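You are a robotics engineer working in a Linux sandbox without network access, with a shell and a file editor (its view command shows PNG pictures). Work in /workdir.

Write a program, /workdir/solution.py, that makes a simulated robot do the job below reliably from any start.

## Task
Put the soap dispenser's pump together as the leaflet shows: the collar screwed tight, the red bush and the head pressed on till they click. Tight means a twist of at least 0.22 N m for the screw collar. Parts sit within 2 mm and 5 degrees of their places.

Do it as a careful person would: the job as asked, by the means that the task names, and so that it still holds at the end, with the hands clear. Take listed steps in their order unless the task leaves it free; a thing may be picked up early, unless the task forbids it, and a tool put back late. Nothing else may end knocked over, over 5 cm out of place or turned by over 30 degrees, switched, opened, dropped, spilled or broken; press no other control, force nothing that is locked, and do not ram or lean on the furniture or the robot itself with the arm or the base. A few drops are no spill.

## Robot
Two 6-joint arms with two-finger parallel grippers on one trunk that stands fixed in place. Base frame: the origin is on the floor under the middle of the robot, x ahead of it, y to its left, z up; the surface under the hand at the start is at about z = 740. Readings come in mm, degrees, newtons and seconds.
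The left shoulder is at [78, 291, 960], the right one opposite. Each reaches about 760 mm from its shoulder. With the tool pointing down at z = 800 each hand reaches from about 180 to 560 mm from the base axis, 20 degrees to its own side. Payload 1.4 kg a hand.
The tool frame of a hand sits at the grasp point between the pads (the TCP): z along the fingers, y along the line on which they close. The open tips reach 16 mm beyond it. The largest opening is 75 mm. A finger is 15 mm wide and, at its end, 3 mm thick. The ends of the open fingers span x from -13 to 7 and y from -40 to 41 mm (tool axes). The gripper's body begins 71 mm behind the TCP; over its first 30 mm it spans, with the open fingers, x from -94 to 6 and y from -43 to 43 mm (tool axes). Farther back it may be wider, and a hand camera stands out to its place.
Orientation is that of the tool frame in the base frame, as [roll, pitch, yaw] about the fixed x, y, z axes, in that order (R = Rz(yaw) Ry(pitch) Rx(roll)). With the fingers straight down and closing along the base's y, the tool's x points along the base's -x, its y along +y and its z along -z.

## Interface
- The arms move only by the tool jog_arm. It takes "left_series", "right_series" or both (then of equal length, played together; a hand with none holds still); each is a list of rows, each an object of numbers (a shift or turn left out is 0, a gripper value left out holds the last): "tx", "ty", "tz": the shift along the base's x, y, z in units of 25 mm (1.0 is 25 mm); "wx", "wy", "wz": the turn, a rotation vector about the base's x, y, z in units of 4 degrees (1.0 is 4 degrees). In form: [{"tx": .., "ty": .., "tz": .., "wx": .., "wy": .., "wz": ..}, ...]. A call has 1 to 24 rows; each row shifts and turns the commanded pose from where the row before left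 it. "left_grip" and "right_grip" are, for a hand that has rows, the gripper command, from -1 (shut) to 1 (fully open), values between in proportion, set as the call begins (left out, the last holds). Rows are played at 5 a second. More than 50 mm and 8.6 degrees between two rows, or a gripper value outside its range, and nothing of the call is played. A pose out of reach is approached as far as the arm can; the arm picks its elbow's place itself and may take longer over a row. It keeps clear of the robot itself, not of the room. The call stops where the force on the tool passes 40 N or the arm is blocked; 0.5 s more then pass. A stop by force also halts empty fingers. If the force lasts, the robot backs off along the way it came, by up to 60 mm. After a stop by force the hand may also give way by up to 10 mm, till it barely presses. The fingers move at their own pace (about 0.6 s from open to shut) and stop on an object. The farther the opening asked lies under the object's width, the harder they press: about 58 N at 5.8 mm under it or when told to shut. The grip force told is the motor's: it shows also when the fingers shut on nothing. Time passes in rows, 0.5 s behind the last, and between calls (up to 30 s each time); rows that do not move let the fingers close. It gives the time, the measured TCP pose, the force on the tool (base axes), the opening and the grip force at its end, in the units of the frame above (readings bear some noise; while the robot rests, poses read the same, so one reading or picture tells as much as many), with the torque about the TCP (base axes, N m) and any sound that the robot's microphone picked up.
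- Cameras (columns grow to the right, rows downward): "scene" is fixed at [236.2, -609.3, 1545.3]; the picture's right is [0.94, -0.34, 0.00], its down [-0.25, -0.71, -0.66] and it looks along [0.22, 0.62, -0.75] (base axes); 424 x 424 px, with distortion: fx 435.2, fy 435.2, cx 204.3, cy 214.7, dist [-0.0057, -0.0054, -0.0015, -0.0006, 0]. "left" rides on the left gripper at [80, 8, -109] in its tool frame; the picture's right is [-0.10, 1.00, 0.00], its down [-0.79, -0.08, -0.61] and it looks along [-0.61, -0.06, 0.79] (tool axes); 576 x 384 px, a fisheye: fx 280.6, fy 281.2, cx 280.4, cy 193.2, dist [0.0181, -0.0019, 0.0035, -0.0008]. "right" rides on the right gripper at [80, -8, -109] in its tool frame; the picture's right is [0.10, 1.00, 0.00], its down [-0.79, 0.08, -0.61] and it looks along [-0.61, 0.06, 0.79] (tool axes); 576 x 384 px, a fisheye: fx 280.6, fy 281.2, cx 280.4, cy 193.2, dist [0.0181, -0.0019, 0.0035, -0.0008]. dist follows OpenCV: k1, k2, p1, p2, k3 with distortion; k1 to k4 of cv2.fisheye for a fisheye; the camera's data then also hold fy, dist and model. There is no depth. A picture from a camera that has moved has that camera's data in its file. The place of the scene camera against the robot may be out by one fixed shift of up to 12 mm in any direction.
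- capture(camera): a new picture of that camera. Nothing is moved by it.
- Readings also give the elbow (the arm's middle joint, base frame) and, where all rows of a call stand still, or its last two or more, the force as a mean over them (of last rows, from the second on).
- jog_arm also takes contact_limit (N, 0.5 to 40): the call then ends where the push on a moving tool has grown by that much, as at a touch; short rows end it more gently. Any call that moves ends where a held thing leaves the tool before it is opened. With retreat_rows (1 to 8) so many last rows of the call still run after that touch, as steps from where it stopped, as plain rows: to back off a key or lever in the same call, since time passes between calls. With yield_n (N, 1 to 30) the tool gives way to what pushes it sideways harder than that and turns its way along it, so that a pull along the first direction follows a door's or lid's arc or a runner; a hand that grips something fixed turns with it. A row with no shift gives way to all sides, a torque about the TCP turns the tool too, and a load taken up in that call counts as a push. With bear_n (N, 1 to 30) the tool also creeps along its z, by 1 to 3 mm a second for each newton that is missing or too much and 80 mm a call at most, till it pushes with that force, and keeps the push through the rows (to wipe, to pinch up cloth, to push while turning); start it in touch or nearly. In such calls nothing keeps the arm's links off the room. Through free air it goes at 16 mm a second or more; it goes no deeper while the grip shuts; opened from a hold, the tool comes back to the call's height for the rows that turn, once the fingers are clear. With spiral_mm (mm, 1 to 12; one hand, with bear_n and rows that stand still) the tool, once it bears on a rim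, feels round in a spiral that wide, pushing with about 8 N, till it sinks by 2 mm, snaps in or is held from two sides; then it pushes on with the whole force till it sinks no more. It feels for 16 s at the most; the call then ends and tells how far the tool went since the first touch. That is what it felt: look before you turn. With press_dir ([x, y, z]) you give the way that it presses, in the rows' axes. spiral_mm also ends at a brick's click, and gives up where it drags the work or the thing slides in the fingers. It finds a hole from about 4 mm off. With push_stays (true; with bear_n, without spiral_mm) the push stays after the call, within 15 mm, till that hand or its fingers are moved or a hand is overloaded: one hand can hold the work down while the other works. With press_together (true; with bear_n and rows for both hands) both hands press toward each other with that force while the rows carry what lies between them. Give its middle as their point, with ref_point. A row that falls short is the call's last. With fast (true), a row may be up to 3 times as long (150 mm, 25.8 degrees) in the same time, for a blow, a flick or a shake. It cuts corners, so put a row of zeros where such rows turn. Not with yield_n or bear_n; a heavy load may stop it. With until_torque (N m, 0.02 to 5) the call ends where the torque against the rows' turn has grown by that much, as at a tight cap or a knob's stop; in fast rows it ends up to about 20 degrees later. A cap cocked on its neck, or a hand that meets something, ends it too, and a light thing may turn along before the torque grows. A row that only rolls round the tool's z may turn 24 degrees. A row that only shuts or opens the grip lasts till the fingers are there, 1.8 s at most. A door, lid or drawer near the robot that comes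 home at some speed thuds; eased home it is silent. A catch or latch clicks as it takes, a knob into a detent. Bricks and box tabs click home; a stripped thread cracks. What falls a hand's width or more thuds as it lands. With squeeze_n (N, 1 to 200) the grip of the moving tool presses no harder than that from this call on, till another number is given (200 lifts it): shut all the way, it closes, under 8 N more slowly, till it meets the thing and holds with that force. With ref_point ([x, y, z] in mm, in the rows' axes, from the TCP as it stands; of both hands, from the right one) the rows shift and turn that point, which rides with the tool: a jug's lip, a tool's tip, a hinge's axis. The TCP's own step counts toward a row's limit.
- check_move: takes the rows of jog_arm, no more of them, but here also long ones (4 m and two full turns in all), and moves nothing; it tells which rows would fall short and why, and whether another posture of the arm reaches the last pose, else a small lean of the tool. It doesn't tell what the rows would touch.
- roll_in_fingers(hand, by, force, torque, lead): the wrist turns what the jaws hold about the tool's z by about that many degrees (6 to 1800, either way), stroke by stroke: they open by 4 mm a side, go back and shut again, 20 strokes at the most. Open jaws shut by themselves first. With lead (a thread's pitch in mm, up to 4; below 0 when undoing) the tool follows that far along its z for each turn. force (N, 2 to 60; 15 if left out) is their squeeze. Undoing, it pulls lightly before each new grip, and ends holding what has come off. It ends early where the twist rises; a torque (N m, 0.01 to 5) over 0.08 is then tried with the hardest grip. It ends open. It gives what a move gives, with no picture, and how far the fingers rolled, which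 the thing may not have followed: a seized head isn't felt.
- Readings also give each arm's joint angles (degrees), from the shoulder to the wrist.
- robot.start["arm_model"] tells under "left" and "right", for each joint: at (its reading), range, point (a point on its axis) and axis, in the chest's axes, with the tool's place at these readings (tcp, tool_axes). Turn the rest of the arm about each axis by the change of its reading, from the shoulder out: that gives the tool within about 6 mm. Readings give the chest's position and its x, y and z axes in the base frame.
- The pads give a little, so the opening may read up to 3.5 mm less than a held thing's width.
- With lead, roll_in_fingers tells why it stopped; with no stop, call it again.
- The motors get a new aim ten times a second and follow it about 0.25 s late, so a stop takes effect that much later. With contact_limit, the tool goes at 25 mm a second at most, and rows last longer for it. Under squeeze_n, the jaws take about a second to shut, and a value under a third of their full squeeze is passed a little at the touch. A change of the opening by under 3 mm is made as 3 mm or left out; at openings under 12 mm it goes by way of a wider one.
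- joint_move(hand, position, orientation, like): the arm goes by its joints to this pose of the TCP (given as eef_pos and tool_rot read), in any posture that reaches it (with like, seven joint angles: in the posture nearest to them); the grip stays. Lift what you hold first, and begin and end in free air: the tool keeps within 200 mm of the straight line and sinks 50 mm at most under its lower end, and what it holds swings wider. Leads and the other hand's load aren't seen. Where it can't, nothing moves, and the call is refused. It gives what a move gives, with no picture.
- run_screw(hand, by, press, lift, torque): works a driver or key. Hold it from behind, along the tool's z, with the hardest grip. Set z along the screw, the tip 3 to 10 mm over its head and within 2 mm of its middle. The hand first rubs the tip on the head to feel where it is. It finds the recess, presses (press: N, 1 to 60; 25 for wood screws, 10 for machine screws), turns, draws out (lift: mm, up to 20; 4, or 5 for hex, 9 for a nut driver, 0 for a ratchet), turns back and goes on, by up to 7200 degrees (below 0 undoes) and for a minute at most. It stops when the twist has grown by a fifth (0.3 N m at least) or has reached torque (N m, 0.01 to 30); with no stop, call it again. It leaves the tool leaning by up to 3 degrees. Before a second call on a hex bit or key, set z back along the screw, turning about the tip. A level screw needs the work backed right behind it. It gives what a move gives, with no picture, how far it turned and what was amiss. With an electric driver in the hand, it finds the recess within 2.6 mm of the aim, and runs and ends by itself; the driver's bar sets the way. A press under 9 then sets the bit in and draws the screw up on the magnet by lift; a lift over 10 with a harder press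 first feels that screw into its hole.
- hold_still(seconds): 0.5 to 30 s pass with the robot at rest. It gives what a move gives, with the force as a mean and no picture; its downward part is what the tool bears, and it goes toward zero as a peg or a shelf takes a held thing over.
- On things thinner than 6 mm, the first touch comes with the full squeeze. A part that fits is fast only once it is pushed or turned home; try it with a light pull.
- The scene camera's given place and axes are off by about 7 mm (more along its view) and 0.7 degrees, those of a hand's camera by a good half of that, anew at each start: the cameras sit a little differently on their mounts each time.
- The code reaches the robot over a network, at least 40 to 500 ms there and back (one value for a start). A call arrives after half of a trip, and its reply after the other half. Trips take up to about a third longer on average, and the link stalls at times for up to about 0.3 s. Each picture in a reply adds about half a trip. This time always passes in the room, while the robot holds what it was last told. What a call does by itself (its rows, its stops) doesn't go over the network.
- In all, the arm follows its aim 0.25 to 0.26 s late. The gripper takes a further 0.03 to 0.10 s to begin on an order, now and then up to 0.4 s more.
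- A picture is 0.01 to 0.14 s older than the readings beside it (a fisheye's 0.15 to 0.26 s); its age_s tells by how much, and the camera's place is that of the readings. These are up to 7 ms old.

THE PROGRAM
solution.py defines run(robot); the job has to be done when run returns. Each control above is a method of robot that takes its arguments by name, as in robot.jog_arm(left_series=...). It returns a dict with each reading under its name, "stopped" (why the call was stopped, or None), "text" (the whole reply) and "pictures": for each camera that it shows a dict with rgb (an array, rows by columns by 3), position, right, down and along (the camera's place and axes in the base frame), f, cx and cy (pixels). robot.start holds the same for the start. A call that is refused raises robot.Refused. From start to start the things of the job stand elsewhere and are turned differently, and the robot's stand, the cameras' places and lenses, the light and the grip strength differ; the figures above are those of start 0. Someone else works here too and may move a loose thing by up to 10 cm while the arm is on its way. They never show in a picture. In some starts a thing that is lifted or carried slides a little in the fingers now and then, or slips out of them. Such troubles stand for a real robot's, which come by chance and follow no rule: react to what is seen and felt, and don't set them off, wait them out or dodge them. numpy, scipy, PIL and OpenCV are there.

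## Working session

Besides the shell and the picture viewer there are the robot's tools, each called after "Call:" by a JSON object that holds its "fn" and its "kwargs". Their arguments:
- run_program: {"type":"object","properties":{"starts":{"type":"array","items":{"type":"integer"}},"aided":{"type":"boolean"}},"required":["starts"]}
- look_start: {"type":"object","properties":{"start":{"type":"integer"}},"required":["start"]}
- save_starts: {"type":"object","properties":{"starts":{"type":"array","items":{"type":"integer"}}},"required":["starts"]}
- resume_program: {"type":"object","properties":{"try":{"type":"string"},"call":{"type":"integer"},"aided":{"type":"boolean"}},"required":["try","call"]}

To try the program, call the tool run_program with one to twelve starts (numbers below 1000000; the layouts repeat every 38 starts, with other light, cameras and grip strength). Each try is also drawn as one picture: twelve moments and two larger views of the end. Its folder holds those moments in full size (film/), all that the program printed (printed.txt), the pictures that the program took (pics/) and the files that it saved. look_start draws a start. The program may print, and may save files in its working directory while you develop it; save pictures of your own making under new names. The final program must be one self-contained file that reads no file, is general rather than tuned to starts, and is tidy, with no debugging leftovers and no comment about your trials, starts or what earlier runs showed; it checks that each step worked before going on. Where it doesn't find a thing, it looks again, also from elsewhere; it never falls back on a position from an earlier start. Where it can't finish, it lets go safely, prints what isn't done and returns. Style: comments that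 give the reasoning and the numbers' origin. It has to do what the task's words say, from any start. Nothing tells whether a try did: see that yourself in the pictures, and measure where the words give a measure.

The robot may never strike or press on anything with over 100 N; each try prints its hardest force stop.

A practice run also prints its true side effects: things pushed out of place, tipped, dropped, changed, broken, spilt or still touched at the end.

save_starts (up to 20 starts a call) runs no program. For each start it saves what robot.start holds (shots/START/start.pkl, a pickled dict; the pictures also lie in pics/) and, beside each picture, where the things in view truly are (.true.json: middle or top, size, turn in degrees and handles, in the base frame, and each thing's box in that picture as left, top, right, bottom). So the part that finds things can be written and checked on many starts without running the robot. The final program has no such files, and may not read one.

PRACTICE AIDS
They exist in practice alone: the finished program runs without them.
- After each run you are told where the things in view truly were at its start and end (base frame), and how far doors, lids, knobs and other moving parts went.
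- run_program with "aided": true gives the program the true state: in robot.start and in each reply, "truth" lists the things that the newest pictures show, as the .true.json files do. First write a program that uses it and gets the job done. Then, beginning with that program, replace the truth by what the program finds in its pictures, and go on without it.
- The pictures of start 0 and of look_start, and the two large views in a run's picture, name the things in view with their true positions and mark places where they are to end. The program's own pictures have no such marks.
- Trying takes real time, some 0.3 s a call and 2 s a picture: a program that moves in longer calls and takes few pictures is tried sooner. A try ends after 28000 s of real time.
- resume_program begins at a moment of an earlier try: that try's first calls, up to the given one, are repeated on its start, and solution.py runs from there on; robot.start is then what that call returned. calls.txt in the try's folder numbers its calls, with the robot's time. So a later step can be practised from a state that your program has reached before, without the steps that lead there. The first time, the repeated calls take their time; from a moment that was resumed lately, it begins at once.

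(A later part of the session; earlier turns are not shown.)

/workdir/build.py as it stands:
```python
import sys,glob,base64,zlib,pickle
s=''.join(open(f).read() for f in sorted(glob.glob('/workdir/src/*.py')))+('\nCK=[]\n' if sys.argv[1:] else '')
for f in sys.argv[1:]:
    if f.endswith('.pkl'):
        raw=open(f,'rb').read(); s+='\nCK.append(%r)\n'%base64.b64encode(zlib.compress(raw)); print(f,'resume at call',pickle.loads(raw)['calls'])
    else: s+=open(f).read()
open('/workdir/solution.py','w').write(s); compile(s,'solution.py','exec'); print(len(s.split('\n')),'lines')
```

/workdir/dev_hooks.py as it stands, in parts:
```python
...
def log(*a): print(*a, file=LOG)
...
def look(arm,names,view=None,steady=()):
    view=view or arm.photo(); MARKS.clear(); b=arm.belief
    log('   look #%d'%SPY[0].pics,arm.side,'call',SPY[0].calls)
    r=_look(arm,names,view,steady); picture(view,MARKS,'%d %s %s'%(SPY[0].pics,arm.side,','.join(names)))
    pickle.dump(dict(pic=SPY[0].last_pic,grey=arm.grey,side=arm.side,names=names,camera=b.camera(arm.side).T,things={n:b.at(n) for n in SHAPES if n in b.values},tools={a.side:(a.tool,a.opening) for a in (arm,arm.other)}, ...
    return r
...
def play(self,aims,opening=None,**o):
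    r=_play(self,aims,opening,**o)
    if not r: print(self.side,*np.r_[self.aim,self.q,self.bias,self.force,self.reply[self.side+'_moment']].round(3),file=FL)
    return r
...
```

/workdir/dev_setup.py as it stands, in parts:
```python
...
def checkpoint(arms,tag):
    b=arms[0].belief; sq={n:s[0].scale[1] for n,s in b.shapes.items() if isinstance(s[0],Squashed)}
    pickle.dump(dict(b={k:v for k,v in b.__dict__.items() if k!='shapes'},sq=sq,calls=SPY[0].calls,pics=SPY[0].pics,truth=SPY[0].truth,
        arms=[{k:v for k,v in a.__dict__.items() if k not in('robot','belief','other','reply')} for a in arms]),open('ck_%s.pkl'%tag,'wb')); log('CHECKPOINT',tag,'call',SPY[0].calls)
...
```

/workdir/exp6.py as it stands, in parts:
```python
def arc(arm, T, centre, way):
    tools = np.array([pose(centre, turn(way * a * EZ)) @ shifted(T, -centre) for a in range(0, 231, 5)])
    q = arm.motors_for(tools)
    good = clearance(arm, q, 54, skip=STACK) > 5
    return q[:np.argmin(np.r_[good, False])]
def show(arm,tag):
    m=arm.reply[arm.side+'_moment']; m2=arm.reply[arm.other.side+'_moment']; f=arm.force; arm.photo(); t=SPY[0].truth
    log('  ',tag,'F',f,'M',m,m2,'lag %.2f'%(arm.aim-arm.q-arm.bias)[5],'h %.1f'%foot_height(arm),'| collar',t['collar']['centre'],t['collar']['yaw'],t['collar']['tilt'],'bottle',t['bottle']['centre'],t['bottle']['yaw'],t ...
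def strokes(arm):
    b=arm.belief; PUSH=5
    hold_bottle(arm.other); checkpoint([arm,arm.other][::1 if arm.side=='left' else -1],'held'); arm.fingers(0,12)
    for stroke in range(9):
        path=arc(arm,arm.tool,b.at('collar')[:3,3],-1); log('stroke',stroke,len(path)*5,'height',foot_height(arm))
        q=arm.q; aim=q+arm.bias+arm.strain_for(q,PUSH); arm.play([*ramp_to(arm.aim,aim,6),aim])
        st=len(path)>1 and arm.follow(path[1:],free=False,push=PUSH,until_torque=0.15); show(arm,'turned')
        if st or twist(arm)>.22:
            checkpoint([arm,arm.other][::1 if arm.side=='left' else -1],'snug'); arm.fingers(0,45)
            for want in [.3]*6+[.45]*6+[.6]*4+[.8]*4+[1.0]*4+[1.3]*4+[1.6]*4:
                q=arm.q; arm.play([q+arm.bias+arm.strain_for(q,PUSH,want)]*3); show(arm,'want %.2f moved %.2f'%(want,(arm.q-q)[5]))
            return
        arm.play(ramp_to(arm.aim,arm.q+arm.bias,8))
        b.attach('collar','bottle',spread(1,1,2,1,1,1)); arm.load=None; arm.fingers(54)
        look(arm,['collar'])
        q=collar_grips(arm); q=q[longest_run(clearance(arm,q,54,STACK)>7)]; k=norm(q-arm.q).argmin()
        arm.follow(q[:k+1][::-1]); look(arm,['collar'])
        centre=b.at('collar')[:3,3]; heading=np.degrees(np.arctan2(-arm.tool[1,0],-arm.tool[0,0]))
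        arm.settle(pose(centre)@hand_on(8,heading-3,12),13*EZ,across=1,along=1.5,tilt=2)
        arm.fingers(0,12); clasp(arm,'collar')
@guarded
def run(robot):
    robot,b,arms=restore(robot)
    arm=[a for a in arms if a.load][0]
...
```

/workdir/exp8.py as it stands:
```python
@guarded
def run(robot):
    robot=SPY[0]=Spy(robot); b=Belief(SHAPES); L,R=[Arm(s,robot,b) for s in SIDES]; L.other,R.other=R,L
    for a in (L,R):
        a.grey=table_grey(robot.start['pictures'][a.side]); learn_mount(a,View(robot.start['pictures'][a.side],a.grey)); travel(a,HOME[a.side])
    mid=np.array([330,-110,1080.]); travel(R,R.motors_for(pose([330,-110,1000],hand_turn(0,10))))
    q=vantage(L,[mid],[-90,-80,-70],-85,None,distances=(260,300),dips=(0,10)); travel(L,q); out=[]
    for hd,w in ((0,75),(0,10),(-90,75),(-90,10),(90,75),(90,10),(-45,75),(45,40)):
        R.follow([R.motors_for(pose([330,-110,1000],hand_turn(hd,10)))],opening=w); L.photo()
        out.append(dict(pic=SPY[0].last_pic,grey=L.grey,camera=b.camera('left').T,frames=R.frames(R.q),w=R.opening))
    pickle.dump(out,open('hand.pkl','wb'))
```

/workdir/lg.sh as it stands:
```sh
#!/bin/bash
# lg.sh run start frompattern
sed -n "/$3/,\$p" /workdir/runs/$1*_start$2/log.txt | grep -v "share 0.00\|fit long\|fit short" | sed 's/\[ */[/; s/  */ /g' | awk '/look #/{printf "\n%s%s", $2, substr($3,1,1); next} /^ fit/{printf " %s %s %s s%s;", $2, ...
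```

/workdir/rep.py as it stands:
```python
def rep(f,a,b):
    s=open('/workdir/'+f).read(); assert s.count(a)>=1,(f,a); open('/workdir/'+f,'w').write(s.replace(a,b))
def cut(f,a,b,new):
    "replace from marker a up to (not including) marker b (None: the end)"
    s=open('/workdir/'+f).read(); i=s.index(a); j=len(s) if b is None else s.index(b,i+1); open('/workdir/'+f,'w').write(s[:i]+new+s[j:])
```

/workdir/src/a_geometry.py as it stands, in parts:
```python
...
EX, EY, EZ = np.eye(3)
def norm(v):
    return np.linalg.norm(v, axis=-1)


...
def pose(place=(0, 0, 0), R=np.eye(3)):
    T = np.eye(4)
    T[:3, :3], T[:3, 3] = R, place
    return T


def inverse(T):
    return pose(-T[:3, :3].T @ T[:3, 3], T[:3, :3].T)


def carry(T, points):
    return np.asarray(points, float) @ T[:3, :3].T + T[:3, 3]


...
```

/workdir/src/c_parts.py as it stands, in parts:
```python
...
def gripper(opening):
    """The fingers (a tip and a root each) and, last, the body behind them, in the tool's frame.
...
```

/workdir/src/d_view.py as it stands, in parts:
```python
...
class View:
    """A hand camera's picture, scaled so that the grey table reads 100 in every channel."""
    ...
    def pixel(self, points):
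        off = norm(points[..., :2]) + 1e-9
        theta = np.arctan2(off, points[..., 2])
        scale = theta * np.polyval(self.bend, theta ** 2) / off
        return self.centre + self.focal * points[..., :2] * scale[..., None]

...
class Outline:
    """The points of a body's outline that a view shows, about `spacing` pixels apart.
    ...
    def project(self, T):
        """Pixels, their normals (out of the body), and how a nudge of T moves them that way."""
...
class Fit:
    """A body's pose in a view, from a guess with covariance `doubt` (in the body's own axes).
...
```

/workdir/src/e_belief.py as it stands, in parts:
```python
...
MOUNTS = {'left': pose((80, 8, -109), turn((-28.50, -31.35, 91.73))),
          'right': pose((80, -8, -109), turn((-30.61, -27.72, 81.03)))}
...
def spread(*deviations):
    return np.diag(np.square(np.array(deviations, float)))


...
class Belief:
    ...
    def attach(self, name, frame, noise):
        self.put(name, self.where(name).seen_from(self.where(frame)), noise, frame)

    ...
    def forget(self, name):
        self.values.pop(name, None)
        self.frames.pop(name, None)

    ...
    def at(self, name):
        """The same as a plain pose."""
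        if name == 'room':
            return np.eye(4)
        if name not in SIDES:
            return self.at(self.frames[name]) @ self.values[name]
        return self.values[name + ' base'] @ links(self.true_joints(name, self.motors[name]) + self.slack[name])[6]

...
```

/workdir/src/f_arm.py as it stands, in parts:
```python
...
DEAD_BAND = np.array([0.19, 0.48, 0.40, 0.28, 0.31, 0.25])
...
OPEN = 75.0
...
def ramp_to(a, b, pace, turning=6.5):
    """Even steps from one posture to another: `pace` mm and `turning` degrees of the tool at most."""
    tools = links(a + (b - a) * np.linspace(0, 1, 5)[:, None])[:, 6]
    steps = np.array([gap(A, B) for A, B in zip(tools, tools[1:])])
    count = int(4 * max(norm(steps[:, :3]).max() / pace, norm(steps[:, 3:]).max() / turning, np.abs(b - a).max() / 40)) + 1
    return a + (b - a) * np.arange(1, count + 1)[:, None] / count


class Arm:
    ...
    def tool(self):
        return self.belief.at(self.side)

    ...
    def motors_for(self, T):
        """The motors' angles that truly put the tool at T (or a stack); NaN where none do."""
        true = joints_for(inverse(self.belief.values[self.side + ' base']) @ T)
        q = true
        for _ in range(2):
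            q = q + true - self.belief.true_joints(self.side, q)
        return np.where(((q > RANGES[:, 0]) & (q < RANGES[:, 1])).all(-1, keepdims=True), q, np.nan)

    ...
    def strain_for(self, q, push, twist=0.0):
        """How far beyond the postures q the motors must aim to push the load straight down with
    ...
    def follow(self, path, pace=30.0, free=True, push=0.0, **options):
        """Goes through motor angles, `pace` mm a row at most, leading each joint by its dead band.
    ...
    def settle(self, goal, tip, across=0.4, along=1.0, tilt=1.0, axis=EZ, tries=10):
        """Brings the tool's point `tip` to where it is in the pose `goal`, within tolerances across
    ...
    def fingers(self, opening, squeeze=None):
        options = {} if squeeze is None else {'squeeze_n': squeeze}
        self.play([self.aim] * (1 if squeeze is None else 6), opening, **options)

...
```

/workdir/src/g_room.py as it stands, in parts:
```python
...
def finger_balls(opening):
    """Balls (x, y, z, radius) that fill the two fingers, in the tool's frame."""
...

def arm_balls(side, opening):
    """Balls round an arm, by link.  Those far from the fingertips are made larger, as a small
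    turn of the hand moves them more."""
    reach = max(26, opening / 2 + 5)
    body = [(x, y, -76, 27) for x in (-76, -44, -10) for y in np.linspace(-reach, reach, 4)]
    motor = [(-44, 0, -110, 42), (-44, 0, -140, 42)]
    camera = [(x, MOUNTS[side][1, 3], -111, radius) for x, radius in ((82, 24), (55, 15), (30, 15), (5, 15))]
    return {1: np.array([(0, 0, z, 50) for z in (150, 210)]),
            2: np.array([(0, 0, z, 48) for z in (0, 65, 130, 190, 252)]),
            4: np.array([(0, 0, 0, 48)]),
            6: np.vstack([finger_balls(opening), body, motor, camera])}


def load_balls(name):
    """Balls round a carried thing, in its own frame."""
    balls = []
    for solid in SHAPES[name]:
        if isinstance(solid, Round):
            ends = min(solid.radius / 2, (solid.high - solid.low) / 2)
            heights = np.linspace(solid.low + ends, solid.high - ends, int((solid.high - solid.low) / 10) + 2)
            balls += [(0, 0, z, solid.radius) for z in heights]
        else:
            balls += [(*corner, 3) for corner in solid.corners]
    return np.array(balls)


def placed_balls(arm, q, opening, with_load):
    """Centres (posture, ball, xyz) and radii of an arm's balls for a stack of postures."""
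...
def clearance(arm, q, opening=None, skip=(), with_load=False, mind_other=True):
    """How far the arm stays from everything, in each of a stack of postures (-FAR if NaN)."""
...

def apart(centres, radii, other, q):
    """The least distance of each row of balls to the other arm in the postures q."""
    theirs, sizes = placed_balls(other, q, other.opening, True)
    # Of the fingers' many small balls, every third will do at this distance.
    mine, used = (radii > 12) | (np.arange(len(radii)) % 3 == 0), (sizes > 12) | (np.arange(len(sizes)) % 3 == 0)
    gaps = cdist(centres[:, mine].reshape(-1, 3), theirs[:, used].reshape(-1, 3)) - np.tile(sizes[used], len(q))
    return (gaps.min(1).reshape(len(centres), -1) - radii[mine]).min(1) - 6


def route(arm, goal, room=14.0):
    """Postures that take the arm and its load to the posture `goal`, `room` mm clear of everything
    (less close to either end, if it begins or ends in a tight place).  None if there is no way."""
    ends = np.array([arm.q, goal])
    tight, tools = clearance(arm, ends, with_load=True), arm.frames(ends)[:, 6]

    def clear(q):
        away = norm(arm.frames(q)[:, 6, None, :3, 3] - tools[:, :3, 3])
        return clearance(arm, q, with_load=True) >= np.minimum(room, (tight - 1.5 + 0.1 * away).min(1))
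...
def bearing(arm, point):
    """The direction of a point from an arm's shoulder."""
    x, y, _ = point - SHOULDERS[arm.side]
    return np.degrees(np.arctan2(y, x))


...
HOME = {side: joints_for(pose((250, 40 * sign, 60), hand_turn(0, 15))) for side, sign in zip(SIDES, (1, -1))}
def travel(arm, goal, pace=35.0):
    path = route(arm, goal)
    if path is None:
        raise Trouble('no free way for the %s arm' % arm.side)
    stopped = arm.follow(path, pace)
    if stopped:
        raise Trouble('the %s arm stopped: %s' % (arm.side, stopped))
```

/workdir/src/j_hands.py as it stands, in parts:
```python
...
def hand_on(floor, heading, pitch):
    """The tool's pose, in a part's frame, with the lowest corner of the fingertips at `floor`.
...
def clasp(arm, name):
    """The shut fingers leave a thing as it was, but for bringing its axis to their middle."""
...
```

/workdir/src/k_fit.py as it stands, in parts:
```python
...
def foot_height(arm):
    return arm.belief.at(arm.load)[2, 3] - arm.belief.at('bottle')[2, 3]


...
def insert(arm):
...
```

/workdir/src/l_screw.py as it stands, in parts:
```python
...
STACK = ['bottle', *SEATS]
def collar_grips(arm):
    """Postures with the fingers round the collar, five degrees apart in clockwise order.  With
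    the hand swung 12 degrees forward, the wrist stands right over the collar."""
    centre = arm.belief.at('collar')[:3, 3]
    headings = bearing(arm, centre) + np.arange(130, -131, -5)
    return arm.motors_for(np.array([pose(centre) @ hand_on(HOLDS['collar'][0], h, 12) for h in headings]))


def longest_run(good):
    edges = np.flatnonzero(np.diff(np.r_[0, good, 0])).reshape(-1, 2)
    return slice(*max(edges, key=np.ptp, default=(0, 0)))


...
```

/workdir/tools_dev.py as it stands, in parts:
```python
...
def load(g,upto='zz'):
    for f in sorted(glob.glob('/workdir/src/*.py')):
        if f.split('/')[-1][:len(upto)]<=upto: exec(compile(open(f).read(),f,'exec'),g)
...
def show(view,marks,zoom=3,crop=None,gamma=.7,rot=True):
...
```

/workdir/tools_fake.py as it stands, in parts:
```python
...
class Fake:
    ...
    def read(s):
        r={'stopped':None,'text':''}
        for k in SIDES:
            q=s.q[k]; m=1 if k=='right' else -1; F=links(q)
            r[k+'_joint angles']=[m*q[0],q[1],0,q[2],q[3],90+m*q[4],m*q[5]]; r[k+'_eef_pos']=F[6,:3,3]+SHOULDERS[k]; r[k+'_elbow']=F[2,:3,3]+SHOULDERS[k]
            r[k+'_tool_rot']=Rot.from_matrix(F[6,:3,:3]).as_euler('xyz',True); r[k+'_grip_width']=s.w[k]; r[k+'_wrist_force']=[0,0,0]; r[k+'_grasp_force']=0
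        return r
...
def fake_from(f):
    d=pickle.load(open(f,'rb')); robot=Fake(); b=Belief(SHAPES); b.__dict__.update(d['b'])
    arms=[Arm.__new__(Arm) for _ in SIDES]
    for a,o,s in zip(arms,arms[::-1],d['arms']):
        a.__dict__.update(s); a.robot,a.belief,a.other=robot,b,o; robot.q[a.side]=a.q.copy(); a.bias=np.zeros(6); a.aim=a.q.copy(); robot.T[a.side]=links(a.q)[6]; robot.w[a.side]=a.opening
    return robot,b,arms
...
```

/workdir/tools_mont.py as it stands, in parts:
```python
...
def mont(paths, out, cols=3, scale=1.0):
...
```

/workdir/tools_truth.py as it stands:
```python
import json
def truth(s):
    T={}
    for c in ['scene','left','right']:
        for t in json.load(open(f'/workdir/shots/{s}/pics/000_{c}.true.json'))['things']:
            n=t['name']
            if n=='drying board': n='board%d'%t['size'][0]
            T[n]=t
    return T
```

```bash
cd /workdir && export OMP_NUM_THREADS=1; cat > tmp/h2.py <<'E'
import sys; sys.path.insert(0,'/workdir')
from tools_dev import *; load(globals()); from tools_mont import mont
D=pickle.load(open(glob.glob('runs/033*/hand.pkl')[0],'rb')); ims=[]
for d in D[:6]:
    v=View(d['pic'],d['grey']); T=inverse(d['camera'])@d['frames'][6]
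    f=Fit(v,gripper(d['w'])[:4],T,spread(6,6,6,2,2,2)); T=f.T
    u=Outline(v,gripper(d['w']),T,(),3.).project(T)[0]
    g=np.array([(x,y,z) for x in (-94,6) for y in (-43,43) for z in (-71,-101)]+[(80,-8,-109),(-44,0,-166)])
    ims.append(np.ascontiguousarray(show(v,[(u,(0,0,255)),(v.pixel(carry(T,g)),(0,255,0))],600,30,gamma=.5)))
mont(ims,'/workdir/tmp/m.png',3)
E
python3 tmp/h2.py
```

```text
Traceback (most recent call last):
  File "/workdir/tmp/h2.py", line 3, in <module>
    D=pickle.load(open(glob.glob('runs/033*/hand.pkl')[0],'rb')); ims=[]
                       ~~~~~~~~~~~~~~~~~~~~~~~~~~~~~~~^^^
IndexError: list index out of range
```

View /workdir/tmp/m.png

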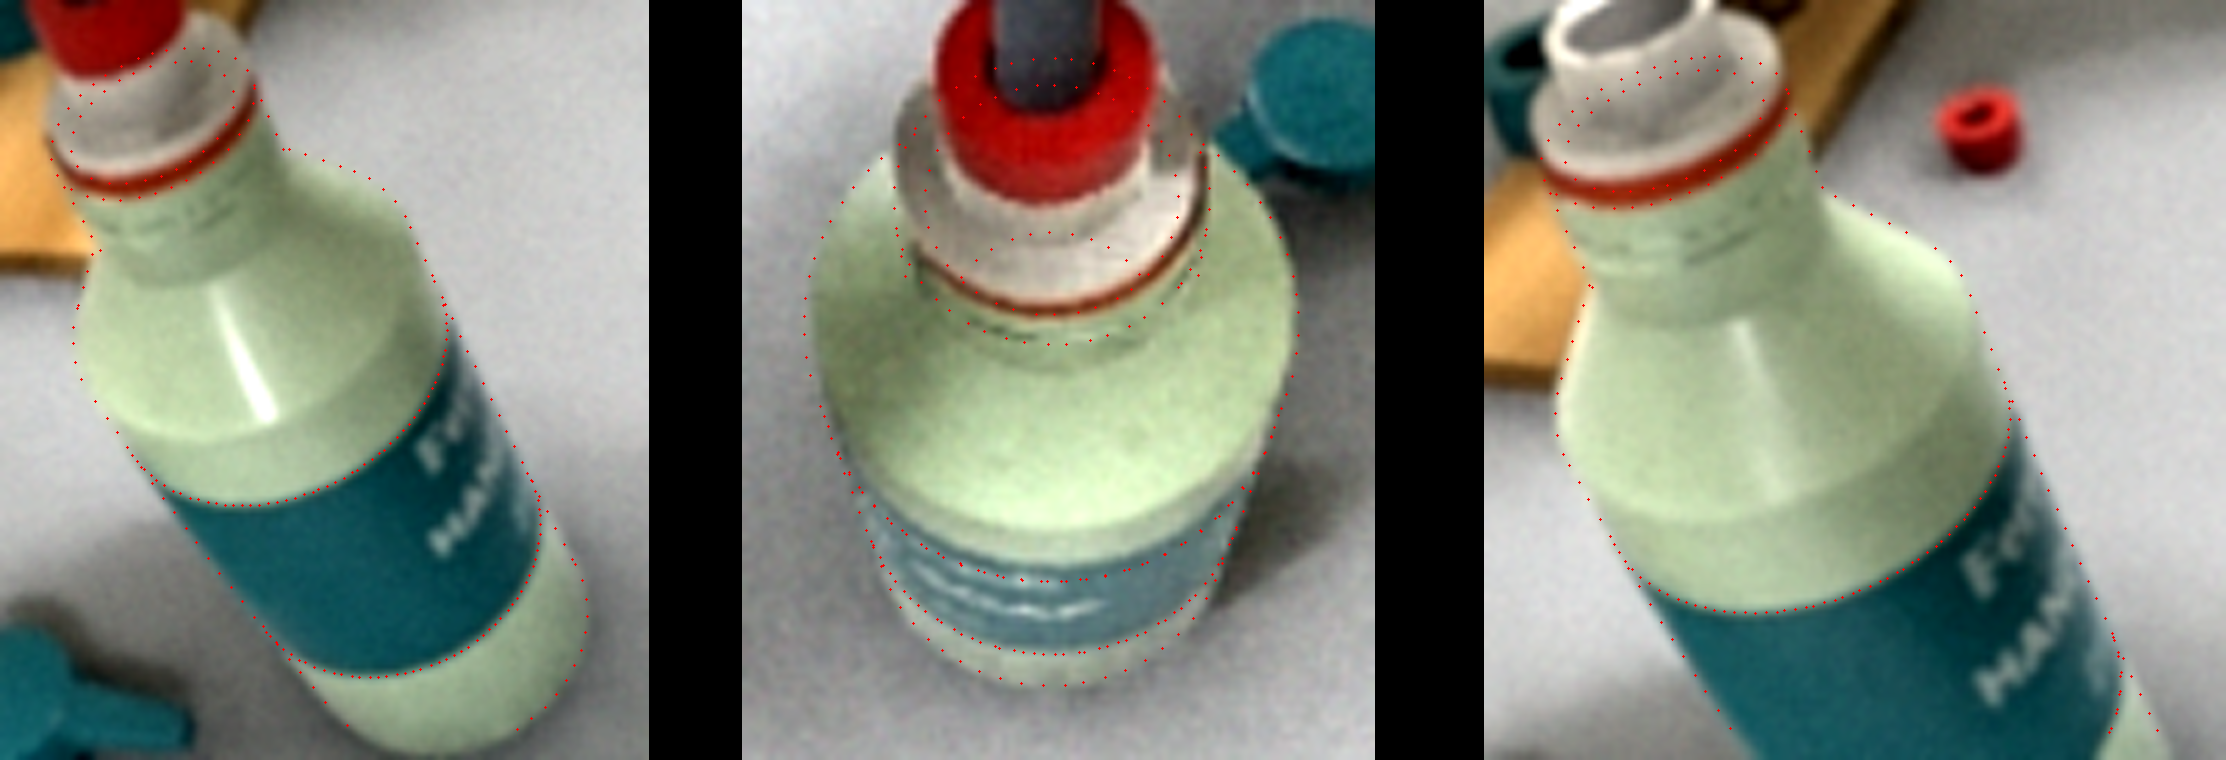

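```bash
cd /workdir && sed -i 's/((0,75),(0,10),(-90,75),(-90,10),(90,75),(90,10),(-45,75),(45,40))/((0,75),(0,10),(-55,75),(-55,10),(90,75),(90,10))/' exp8.py && python3 build.py dev_hooks.py dev_setup.py exp8.py
```

```text
1704 lines
```

Call:
{"fn": "run_program", "kwargs": {"starts": [16], "aided": true}}

```text
start 16: the program ran to its end; ended at 25 s after 16 calls; force stops 0; side effects: none; picture: runs/034_start16/film.png
truly, at the start (base frame, mm): soap dispenser middle [532.0, 15.0, 811.0], turned -86.0 degrees; seal ring middle [415.0, -35.0, 745.0], turned -110.0 degrees; pump barrel middle [460.0, 367.0, 780.0], turned 98.0 degrees; dip tube middle [460.0, -398.0, 789.0], turned -90.0 degrees; valve ball middle [367.0, 272.0, 746.0], turned 18.0 degrees; pump spring middle [534.0, -378.0, 758.0], turned -132.0 degrees; pump piston middle [461.0, -334.0, 785.0], turned -90.0 degrees; guide bush middle [366.0, -207.0, 747.0], turned -112.0 degrees; screw collar middle [498.0, -209.0, 763.0], turned 11.0 degrees; pump head middle [378.0, 24.0, 753.0], turned -91.0 degrees; drying board middle [455.0, 200.0, 771.0], turned -90.0 degrees; drying board middle [461.0, -270.0, 777.0], turned -90.0 degrees
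truly, at the end (base frame, mm): soap dispenser middle [532.0, 15.0, 811.0], turned -86.0 degrees; seal ring middle [415.0, -35.0, 745.0], turned -110.0 degrees; pump barrel middle [460.0, 367.0, 780.0], turned 98.0 degrees; dip tube middle [460.0, -398.0, 789.0], turned -90.0 degrees; valve ball middle [367.0, 272.0, 746.0], turned 18.0 degrees; pump spring middle [534.0, -378.0, 758.0], turned -132.0 degrees; pump piston middle [461.0, -334.0, 785.0], turned -90.0 degrees; guide bush middle [366.0, -207.0, 747.0], turned -112.0 degrees; screw collar middle [498.0, -209.0, 763.0], turned 11.0 degrees; pump head middle [378.0, 24.0, 753.0], turned -91.0 degrees; drying board middle [461.0, -270.0, 777.0], turned -90.0 degrees; drying board middle [455.0, 200.0, 771.0], turned -90.0 degrees
```

```bash
cd /workdir && export OMP_NUM_THREADS=1; sed -i 's/033/034/' tmp/h2.py; python3 tmp/h2.py
```

```text
(no output)
```

View /workdir/tmp/m.png

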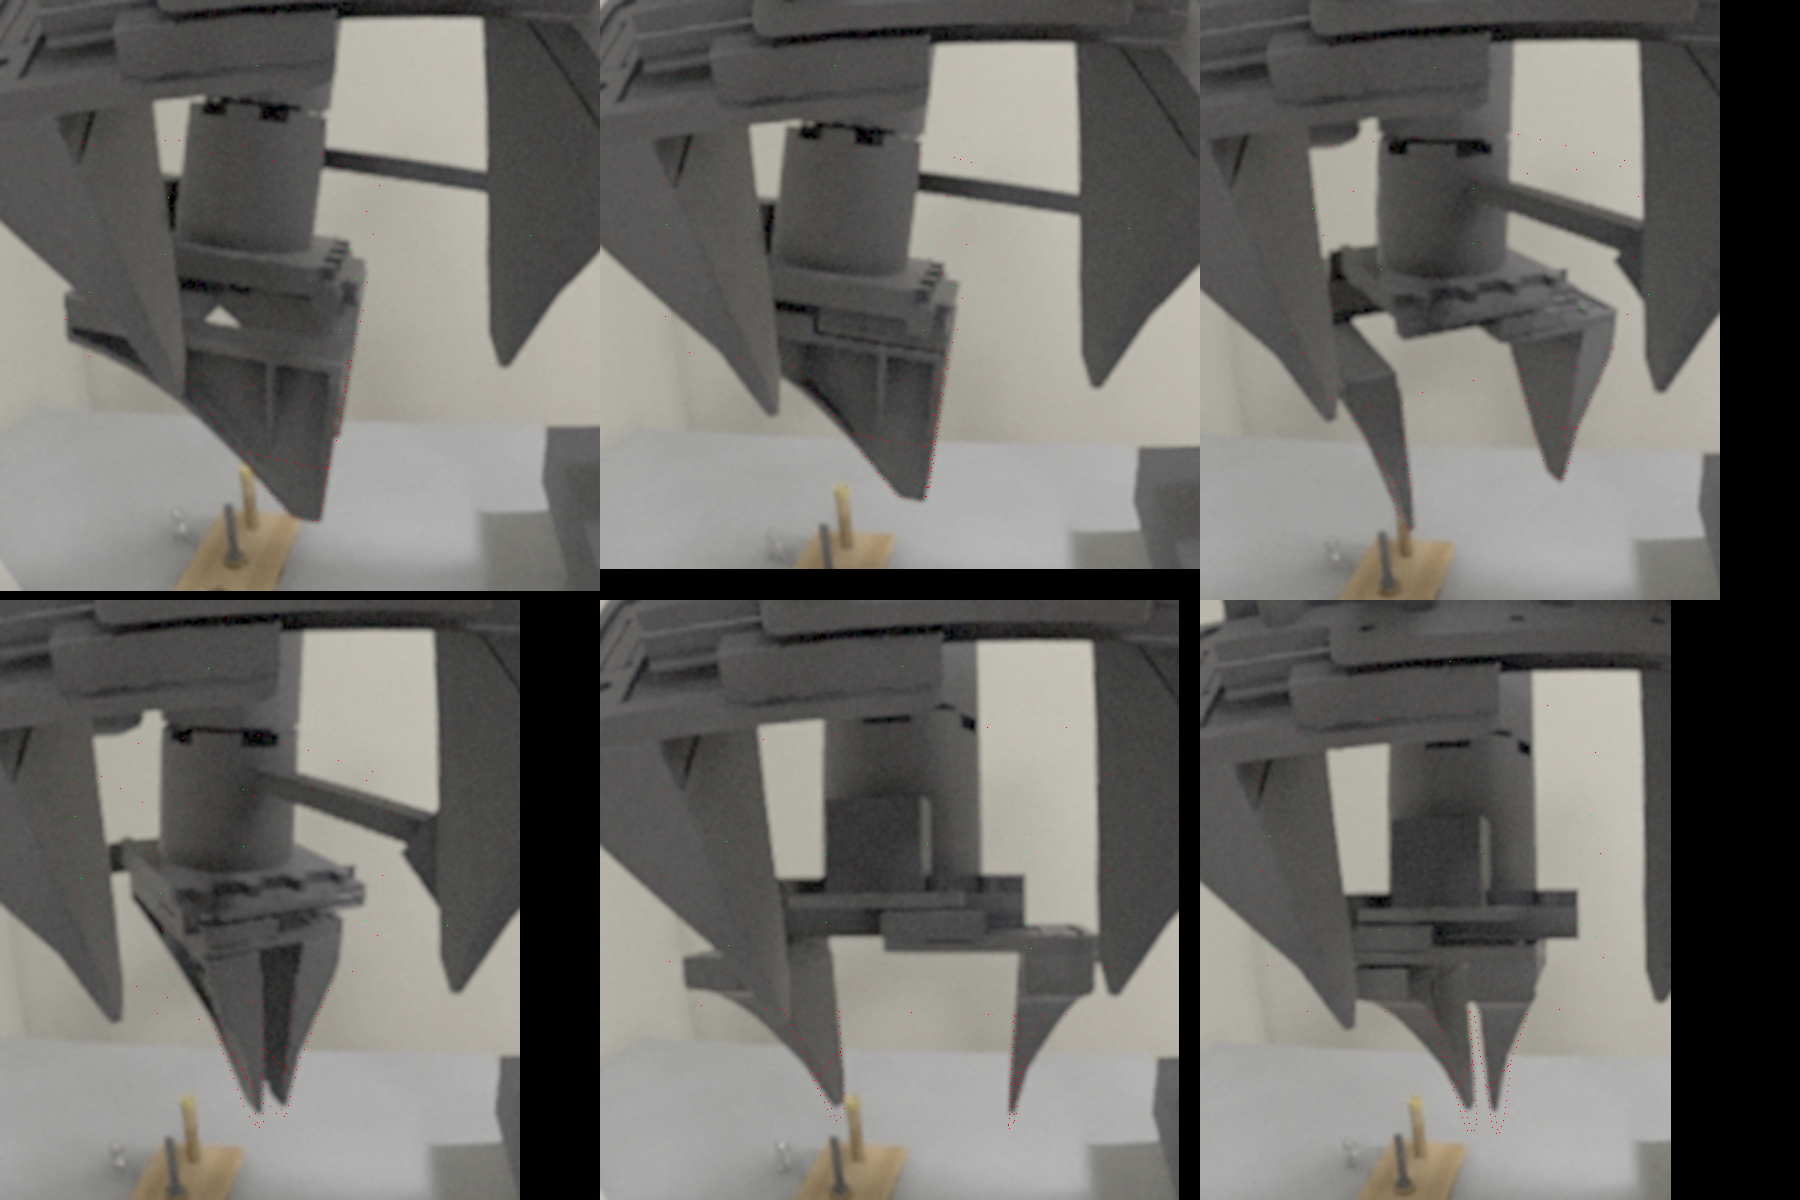

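```bash
cd /workdir && python3 - <<'E'
from rep import *
cut('exp6.py','def strokes(','@guarded','''def strokes(arm):
    b=arm.belief; travel(arm.other,HOME[arm.other.side]); arm.fingers(0,50)
    for stroke in range(9):
        PUSH=36 if stroke>2 else 12
        path=arc(arm,arm.tool,b.at('collar')[:3,3],-1); log('stroke',stroke,len(path)*5,'height',foot_height(arm))
        q=arm.q; aim=q+arm.bias+arm.strain_for(q,PUSH); arm.play([*ramp_to(arm.aim,aim,6),aim]); show(arm,'pushed')
        if stroke>2:
            checkpoint([arm,arm.other][::1 if arm.side=='left' else -1],'last')
            fine=[a+(c-a)*s for a,c in zip(path,path[1:]) for s in (0,.5)]; k=0
            while k<len(fine)-1:
                n=12 if k<48 else 2; aims=[p+arm.bias+np.sign(p-o)*DEAD_BAND+arm.strain_for(p,PUSH) for o,p in zip(fine[k:],fine[k+1:k+1+n])]; k+=n
                arm.play(aims+aims[-1:]*2); show(arm,'at %.1f'%(k*2.5))
            return
        arm.follow(path[1:],free=False,push=PUSH); show(arm,'turned')
        arm.play(ramp_to(arm.aim,arm.q+arm.bias,8))
        b.attach('collar','bottle',spread(1,1,2,1,1,1)); arm.load=None; arm.fingers(54)
        look(arm,['collar'])
        q=collar_grips(arm); q=q[longest_run(clearance(arm,q,54,STACK)>7)]; k=norm(q-arm.q).argmin()
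        arm.follow(q[:k+1][::-1]); look(arm,['collar'])
        centre=b.at('collar')[:3,3]; heading=np.degrees(np.arctan2(-arm.tool[1,0],-arm.tool[0,0]))
        arm.settle(pose(centre)@hand_on(8,heading-3,12),13*EZ,across=1,along=1.5,tilt=2)
        arm.fingers(0,50); clasp(arm,'collar')
''')
rep('exp6.py',"'M',m,m2,","'M',m,")
E
python3 build.py dev_hooks.py dev_setup.py runs/030_start16/ck_collar_in.pkl exp6.py
```

```text
runs/030_start16/ck_collar_in.pkl resume at call 310
1730 lines
```

Call:
{"fn": "resume_program", "kwargs": {"try": "030_start16", "call": 310, "aided": true}}

```text
start 16: the program ran to its end; ended at 586 s after 92 calls; force stops 0; side effects: pump collar is still touched; picture: runs/035_start16/film.png
truly, at the start (base frame, mm): soap dispenser middle [532.0, 15.0, 811.0], turned -86.0 degrees; seal ring middle [415.0, -35.0, 745.0], turned -110.0 degrees; pump barrel middle [460.0, 367.0, 780.0], turned 98.0 degrees; dip tube middle [460.0, -398.0, 789.0], turned -90.0 degrees; valve ball middle [367.0, 272.0, 746.0], turned 18.0 degrees; pump spring middle [534.0, -378.0, 758.0], turned -132.0 degrees; pump piston middle [461.0, -334.0, 785.0], turned -90.0 degrees; guide bush middle [366.0, -207.0, 747.0], turned -112.0 degrees; screw collar middle [498.0, -209.0, 763.0], turned 11.0 degrees; pump head middle [378.0, 24.0, 753.0], turned -91.0 degrees; drying board middle [455.0, 200.0, 771.0], turned -90.0 degrees; drying board middle [461.0, -270.0, 777.0], turned -90.0 degrees
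truly, at the end (base frame, mm): soap dispenser middle [305.0, -9.0, 811.0], turned -96.0 degrees; pump barrel middle [305.0, -8.0, 858.0], turned -5.0 degrees; pump piston middle [305.0, -8.0, 903.0], turned -66.0 degrees; guide bush middle [305.0, -8.0, 900.0], turned -104.0 degrees; screw collar middle [305.0, -8.0, 880.0], turned 17.0 degrees; pump head middle [378.0, 24.0, 753.0], turned -91.0 degrees; drying board middle [455.0, 200.0, 771.0], turned -90.0 degrees; drying board middle [461.0, -270.0, 777.0], turned -90.0 degrees
```

```bash
cd /workdir && ./lg.sh 035 16 "." | grep -v "^#" | sed 's/\.0\([], ]\)/\1/g'
```

```text
stroke 0 120 height 135.26858945308504
 pushed F [1.2 0.4 10.4] M [0.02, 0.17, 0.01] lag 0.04 h 134 | collar [308, -13, 887] 47 0 bottle [308, -13, 811] -74 0
 turned F [-1. -1. 9.] M [-0.04, -0.27, 0.07] lag 0.34 h 131.9 | collar [309, -13, 885] -68 0 bottle [309, -13, 811] -75 0
stroke 1 220 height 133.92590896319473
 pushed F [0.6 1.4 11.9] M [0.09, 0.01, -0.05] lag -0.04 h 132.6 | collar [308, -13, 885] -68 0 bottle [308, -13, 811] -75 0
 turned F [-1.8 -2.2 10.8] M [-0.11, -0.21, 0.08] lag 0.62 h 131.1 | collar [310, -14, 884] 77 1 bottle [309, -13, 811] -78 1
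stroke 2 220 height 131.68729592757074
 pushed F [-0.9 -0.2 11.6] M [-0.05, 0.05, -0.04] lag -0.03 h 130.6 | collar [308, -12, 884] 77 0 bottle [308, -12, 811] -78 0
 turned F [-0.5 -0.6 11.1] M [0.17, -0.21, 0.09] lag 0.58 h 128.8 | collar [309, -11, 882] -137 1 bottle [309, -12, 811] -79 1
stroke 3 225 height 130.1702228724854
 pushed F [0.1 -0.1 29.9] M [0.14, -0.11, -0.03] lag -0.09 h 119.3 | collar [308, -12, 882] -137 0 bottle [308, -12, 811] -79 0
CHECKPOINT last call 354
 at 30 F [1.01 0.83 30.23] M [0.14, 0.02, 0.06] lag 0.51 h 118.6 | collar [308, -12, 882] -166 0 bottle [308, -12, 811] -79 0
 at 60 F [0.94 0.76 30.25] M [0.24, -0.11, 0.06] lag 0.67 h 118.1 | collar [308, -12, 881] 164 0 bottle [308, -12, 811] -79 0
 at 90 F [-0.44 -0.19 29.35] M [0.2, -0.17, 0.05] lag 0.64 h 117.8 | collar [308, -12, 881] 134 0 bottle [308, -12, 811] -79 0
 at 120 F [0.2 0.09 29.19] M [0.02, -0.14, 0.09] lag 0.62 h 117.7 | collar [308, -12, 881] 104 0 bottle [308, -12, 811] -79 0
 at 125 F [-0.98 -0.93 29.39] M [0.16, -0.24, 0.05] lag 0.58 h 117.8 | collar [308, -12, 881] 100 0 bottle [308, -12, 811] -79 0
 at 130 F [0.33 -0.43 30.88] M [0.16, -0.09, 0.04] lag 0.59 h 117.7 | collar [308, -12, 881] 94 0 bottle [308, -12, 811] -79 0
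 at 135 F [-0.03 -0.71 30.11] M [0.25, -0.09, 0.05] lag 0.56 h 117.5 | collar [308, -12, 881] 90 0 bottle [308, -12, 811] -79 0
 at 140 F [-0.15 -0.52 30.21] M [0.29, -0.15, 0.1] lag 0.69 h 117.3 | collar [308, -12, 881] 85 0 bottle [308, -12, 811] -79 0
 at 145 F [-0.53 -0.88 30.52] M [0.25, -0.21, 0.08] lag 0.28 h 117.2 | collar [308, -12, 881] 79 0 bottle [308, -12, 811] -79 0
 at 150 F [-1.55 -1.54 29.33] M [0.27, -0.22, 0.05] lag 0.55 h 117.3 | collar [308, -12, 881] 74 0 bottle [308, -12, 811] -79 0
 at 155 F [-0.46 -0.57 29.64] M [-0.07, -0.13, 0.06] lag 0.44 h 117.1 | collar [308, -12, 881] 69 0 bottle [308, -12, 811] -80 0
 at 160 F [0.34 0.57 30.64] M [-0.06, -0.07, 0.07] lag 0.68 h 117.1 | collar [308, -12, 881] 65 0 bottle [308, -12, 811] -80 0
 at 165 F [-0.51 -0.42 29.07] M [0.02, -0.08, -0.01] lag 0.45 h 117 | collar [308, -12, 881] 60 0 bottle [308, -12, 811] -80 0
 at 170 F [-0.88 -0.49 29.15] M [-0.04, -0.08, 0.05] lag 0.71 h 116.9 | collar [308, -12, 881] 55 0 bottle [308, -12, 811] -80 0
 at 175 F [0.63 0.52 29.93] M [0.01, -0.03, 0.05] lag 0.72 h 116.7 | collar [308, -12, 880] 50 0 bottle [308, -12, 811] -80 0
 at 180 F [-0.09 -0.02 29.54] M [0.06, -0.01, 0.03] lag 0.68 h 116.8 | collar [308, -12, 880] 45 0 bottle [308, -12, 811] -80 0
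 at 185 F [-0.26 -0.61 29.61] M [0.07, -0.09, 0.1] lag 0.75 h 116.6 | collar [308, -12, 880] 40 0 bottle [308, -12, 811] -80 0
 at 190 F [0.26 -0.56 29.81] M [0.02, -0.01, 0.15] lag 1.31 h 116.5 | collar [308, -12, 880] 36 0 bottle [308, -12, 811] -80 0
 at 195 F [-0.59 -0.83 27.59] M [0.39, -0.26, 0.05] lag 0.33 h 113.3 | collar [308, -12, 880] 35 0 bottle [308, -12, 811] -80 0
 at 200 F [-0.86 -1.31 26.8 ] M [0.43, -0.33, 0.18] lag 1.52 h 113 | collar [308, -12, 880] 34 0 bottle [308, -12, 811] -81 0
 at 205 F [0.05 -0.12 27.38] M [0.23, -0.29, 0.2] lag 1.73 h 112.7 | collar [307, -11, 880] 29 0 bottle [307, -11, 811] -85 0
 at 210 F [-0.93 -1.66 27.06] M [0.33, -0.46, 0.25] lag 1.65 h 112.6 | collar [306, -10, 880] 24 0 bottle [306, -10, 811] -89 0
 at 215 F [0.72 -0.61 26.64] M [0.2, -0.33, 0.27] lag 1.78 h 112.5 | collar [306, -9, 880] 20 0 bottle [306, -9, 811] -93 0
 at 220 F [-0.05 0.01 27.45] M [0.33, -0.38, 0.22] lag 1.54 h 112.6 | collar [305, -8, 880] 17 0 bottle [305, -9, 811] -95 0
time 318.0690486431122 calls 402 cpu 3.9591323
```

```bash
cd /workdir
python3 - <<'E'
from rep import *
f='src/g_room.py'
cut(f,'def arm_balls(','def load_balls(','''def arm_balls(side, opening):
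    """Balls round an arm, by link: the fingers, their roots, the plate that these run on, the motor
    and the camera on its bracket.  They are a little larger than the things they stand for."""
    roots = [(x, y, -63, 13.5) for x in np.linspace(-84, -1, 7) for y in (opening / 2 + 15, -opening / 2 - 15)]
    plate = [(x, y, -85, 19) for x in np.linspace(-79, -9, 4) for y in np.linspace(-29, 29, 4)]
    motor = [(-44, 0, -115, 38), (-44, 0, -145, 40)]
    camera = [(x, MOUNTS[side][1, 3], z, radius) for x, z, radius in ((84, -113, 26), (55, -128, 12), (30, -130, 12), (5, -130, 12))]
    return {1: np.array([(0, 0, z, 50) for z in (150, 210)]),
            2: np.array([(0, 0, z, 48) for z in (0, 65, 130, 190, 252)]),
            4: np.array([(0, 0, 0, 48)]),
            6: np.vstack([finger_balls(opening), roots, plate, motor, camera])}


''')
cut(f,'def apart(','def route(','''def apart(centres, radii, other, q, opening=None):
    """The least distance of each row of balls to the other arm in the postures q."""
    theirs, sizes = placed_balls(other, q, other.opening if opening is None else opening, False)
    if other.load and opening is None:
        theirs, sizes = placed_balls(other, q, other.opening, True)
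    gaps = cdist(centres.reshape(-1, 3), theirs.reshape(-1, 3)) - np.tile(sizes, len(q))
    return (gaps.min(1).reshape(len(centres), -1) - radii).min(1)


''')
E
export OMP_NUM_THREADS=1; cat > tmp/h1.py <<'E'
import sys; sys.path.insert(0,'/workdir')
from tools_dev import *; load(globals()); exec(open('tools_fake.py').read())
b,arms=fake_from('runs/030_start16/ck_collar_in.pkl')[-2:]
arm=[a for a in arms if a.load][0]; holder=arm.other; foot=b.at('bottle')[:3,3]; print(arm.side,arm.q,foot)
for n in ('long','short','head'): b.forget(n)
for x in (310,380):
  b.values['bottle'][0,3]=x; foot=b.at('bottle')[:3,3]; centre=foot+130*EZ; res=[]
  S={}
  for p in (0,12,25):
    q=arm.motors_for(np.array([pose(centre)@hand_on(10,h,p) for h in bearing(arm,centre)+np.arange(130,-131,-5)])); S[p]=placed_balls(arm,q[~np.isnan(q).any(1)],52,False)
  for h in range(-180,180,15):
   for pitch in (-90,-80,-70,-60,60,67,74,81,88):
    for floor in (35,50,65,80,92):
        hd=bearing(holder,foot)+h; T=pose(foot)@hand_on(floor,hd,pitch); q=holder.motors_for(T[None])
        if np.isnan(q).any(): continue
        c=clearance(holder,q,OPEN,STACK,mind_other=False)[0]
        if c<5: continue
        rs=[longest_run(apart(*S[p],holder,q,60)>8) for p in S]
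        res.append((max(r.stop-r.start for r in rs),h,pitch,floor,round(c),[(r.stop-r.start)*5 for r in rs],q[0].round()))
  print(x,len(res))
  for sign in (1,-1):
    for r in sorted([r for r in res if r[2]*sign>0],key=lambda r:-r[0])[:8]: print(r[1:])
E
time python3 tmp/h1.py
```

```text
right [49.12 26.41 88.48 56.04 -0.91  0.31] [308.58 -10.79 739.99]
310 70
(-60, 81, 92, 10, [np.int64(40), np.int64(40), np.int64(145)], array([-27.,  33., 127., -14.,  81.,  60.]))
(-45, 81, 92, 10, [np.int64(55), np.int64(55), np.int64(145)], array([-29.,  33., 145., -68.,  67.,  23.]))
(-60, 74, 80, 15, [np.int64(15), np.int64(5), np.int64(115)], array([-28.,  32., 124.,  -2.,  74.,  68.]))
(-45, 74, 80, 15, [np.int64(30), np.int64(15), np.int64(115)], array([-30.,  28., 143., -48.,  63.,  34.]))
(-30, 74, 80, 15, [np.int64(45), np.int64(15), np.int64(115)], array([-35.,  28., 153., -70.,  45.,  19.]))
(0, 67, 80, 6, [np.int64(25), 0, 0], array([-52.,  20., 157., -66.,   0.,   2.]))
(-15, 67, 80, 16, [np.int64(15), 0, 0], array([-44.,  20., 155., -63.,  22.,  12.]))
(-60, 74, 92, 25, [0, 0, np.int64(5)], array([-28.,  29., 124.,   1.,  74.,  68.]))
(105, -80, 92, 15, [np.int64(75), np.int64(80), np.int64(215)], array([-25.,  69.,  80.,  77.,  77., -38.]))
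(120, -80, 92, 15, [np.int64(90), np.int64(95), np.int64(215)], array([ -24.,   50.,  121.,  -12.,   81., -106.]))
(105, -70, 80, 20, [np.int64(45), np.int64(20), np.int64(195)], array([-25.,  60.,  90.,  56.,  69., -57.]))
(120, -70, 80, 20, [np.int64(60), np.int64(20), np.int64(180)], array([-24.,  47., 119.,   3.,  71., -97.]))
(90, -60, 50, 8, [0, np.int64(15), np.int64(50)], array([-28.,  69.,  70.,  74.,  54., -46.]))
(105, -60, 50, 8, [np.int64(5), np.int64(15), np.int64(50)], array([-26.,  57.,  95.,  44.,  60., -67.]))
(120, -60, 50, 8, [np.int64(20), np.int64(15), np.int64(50)], array([-26.,  46., 119.,   5.,  61., -96.]))
(120, -70, 92, 22, [np.int64(45), np.int64(15), np.int64(35)], array([-24.,  44., 120.,   5.,  71., -97.]))
380 126
(60, 81, 92, 5, [np.int64(160), np.int64(95), np.int64(30)], array([-67.,  39., 116., -15., -77., -48.]))
(-60, 81, 92, 10, [np.int64(50), np.int64(55), np.int64(150)], array([-22.,  39., 119., -22.,  79.,  49.]))
(-45, 81, 92, 10, [np.int64(65), np.int64(70), np.int64(135)], array([-24.,  37., 135., -64.,  64.,  21.]))
(-30, 81, 92, 10, [np.int64(80), np.int64(85), np.int64(120)], array([-29.,  37., 144., -80.,  46.,  12.]))
(-75, 74, 80, 15, [np.int64(15), np.int64(5), np.int64(115)], array([-24.,  54.,  80.,  62.,  75., 111.]))
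(-60, 74, 80, 15, [np.int64(30), np.int64(15), np.int64(115)], array([-24.,  38., 114.,  -5.,  73.,  60.]))
(-45, 74, 80, 15, [np.int64(45), np.int64(15), np.int64(115)], array([-26.,  34., 132., -45.,  60.,  31.]))
(45, 74, 80, 7, [np.int64(115), np.int64(50), np.int64(25)], array([-63.,  34., 131., -43., -59., -27.]))
(105, -80, 92, 15, [np.int64(90), np.int64(90), np.int64(215)], array([-20.,  75.,  65.,  79.,  78., -46.]))
(105, -70, 80, 20, [np.int64(60), np.int64(20), np.int64(180)], array([-21.,  65.,  76.,  58.,  70., -64.]))
(120, -70, 80, 20, [np.int64(75), np.int64(30), np.int64(165)], array([ -21.,   51.,  110.,    0.,   71., -106.]))
(-105, -60, 50, 6, [np.int64(110), np.int64(40), np.int64(5)], array([-68.,  63.,  79.,  50., -58.,  76.]))
(-105, -60, 65, 17, [np.int64(95), np.int64(25), 0], array([-68.,  61.,  80.,  52., -58.,  76.]))
(-105, -70, 92, 9, [np.int64(65), np.int64(35), np.int64(5)], array([-68.,  65.,  74.,  63., -67.,  67.]))
(120, -70, 92, 24, [np.int64(60), np.int64(30), np.int64(40)], array([ -21.,   48.,  110.,    2.,   71., -106.]))
(105, -60, 50, 8, [np.int64(20), np.int64(15), np.int64(55)], array([-21.,  62.,  82.,  47.,  61., -72.]))
real	0m10.609s
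user	0m7.859s
sys	0m0.486s
```

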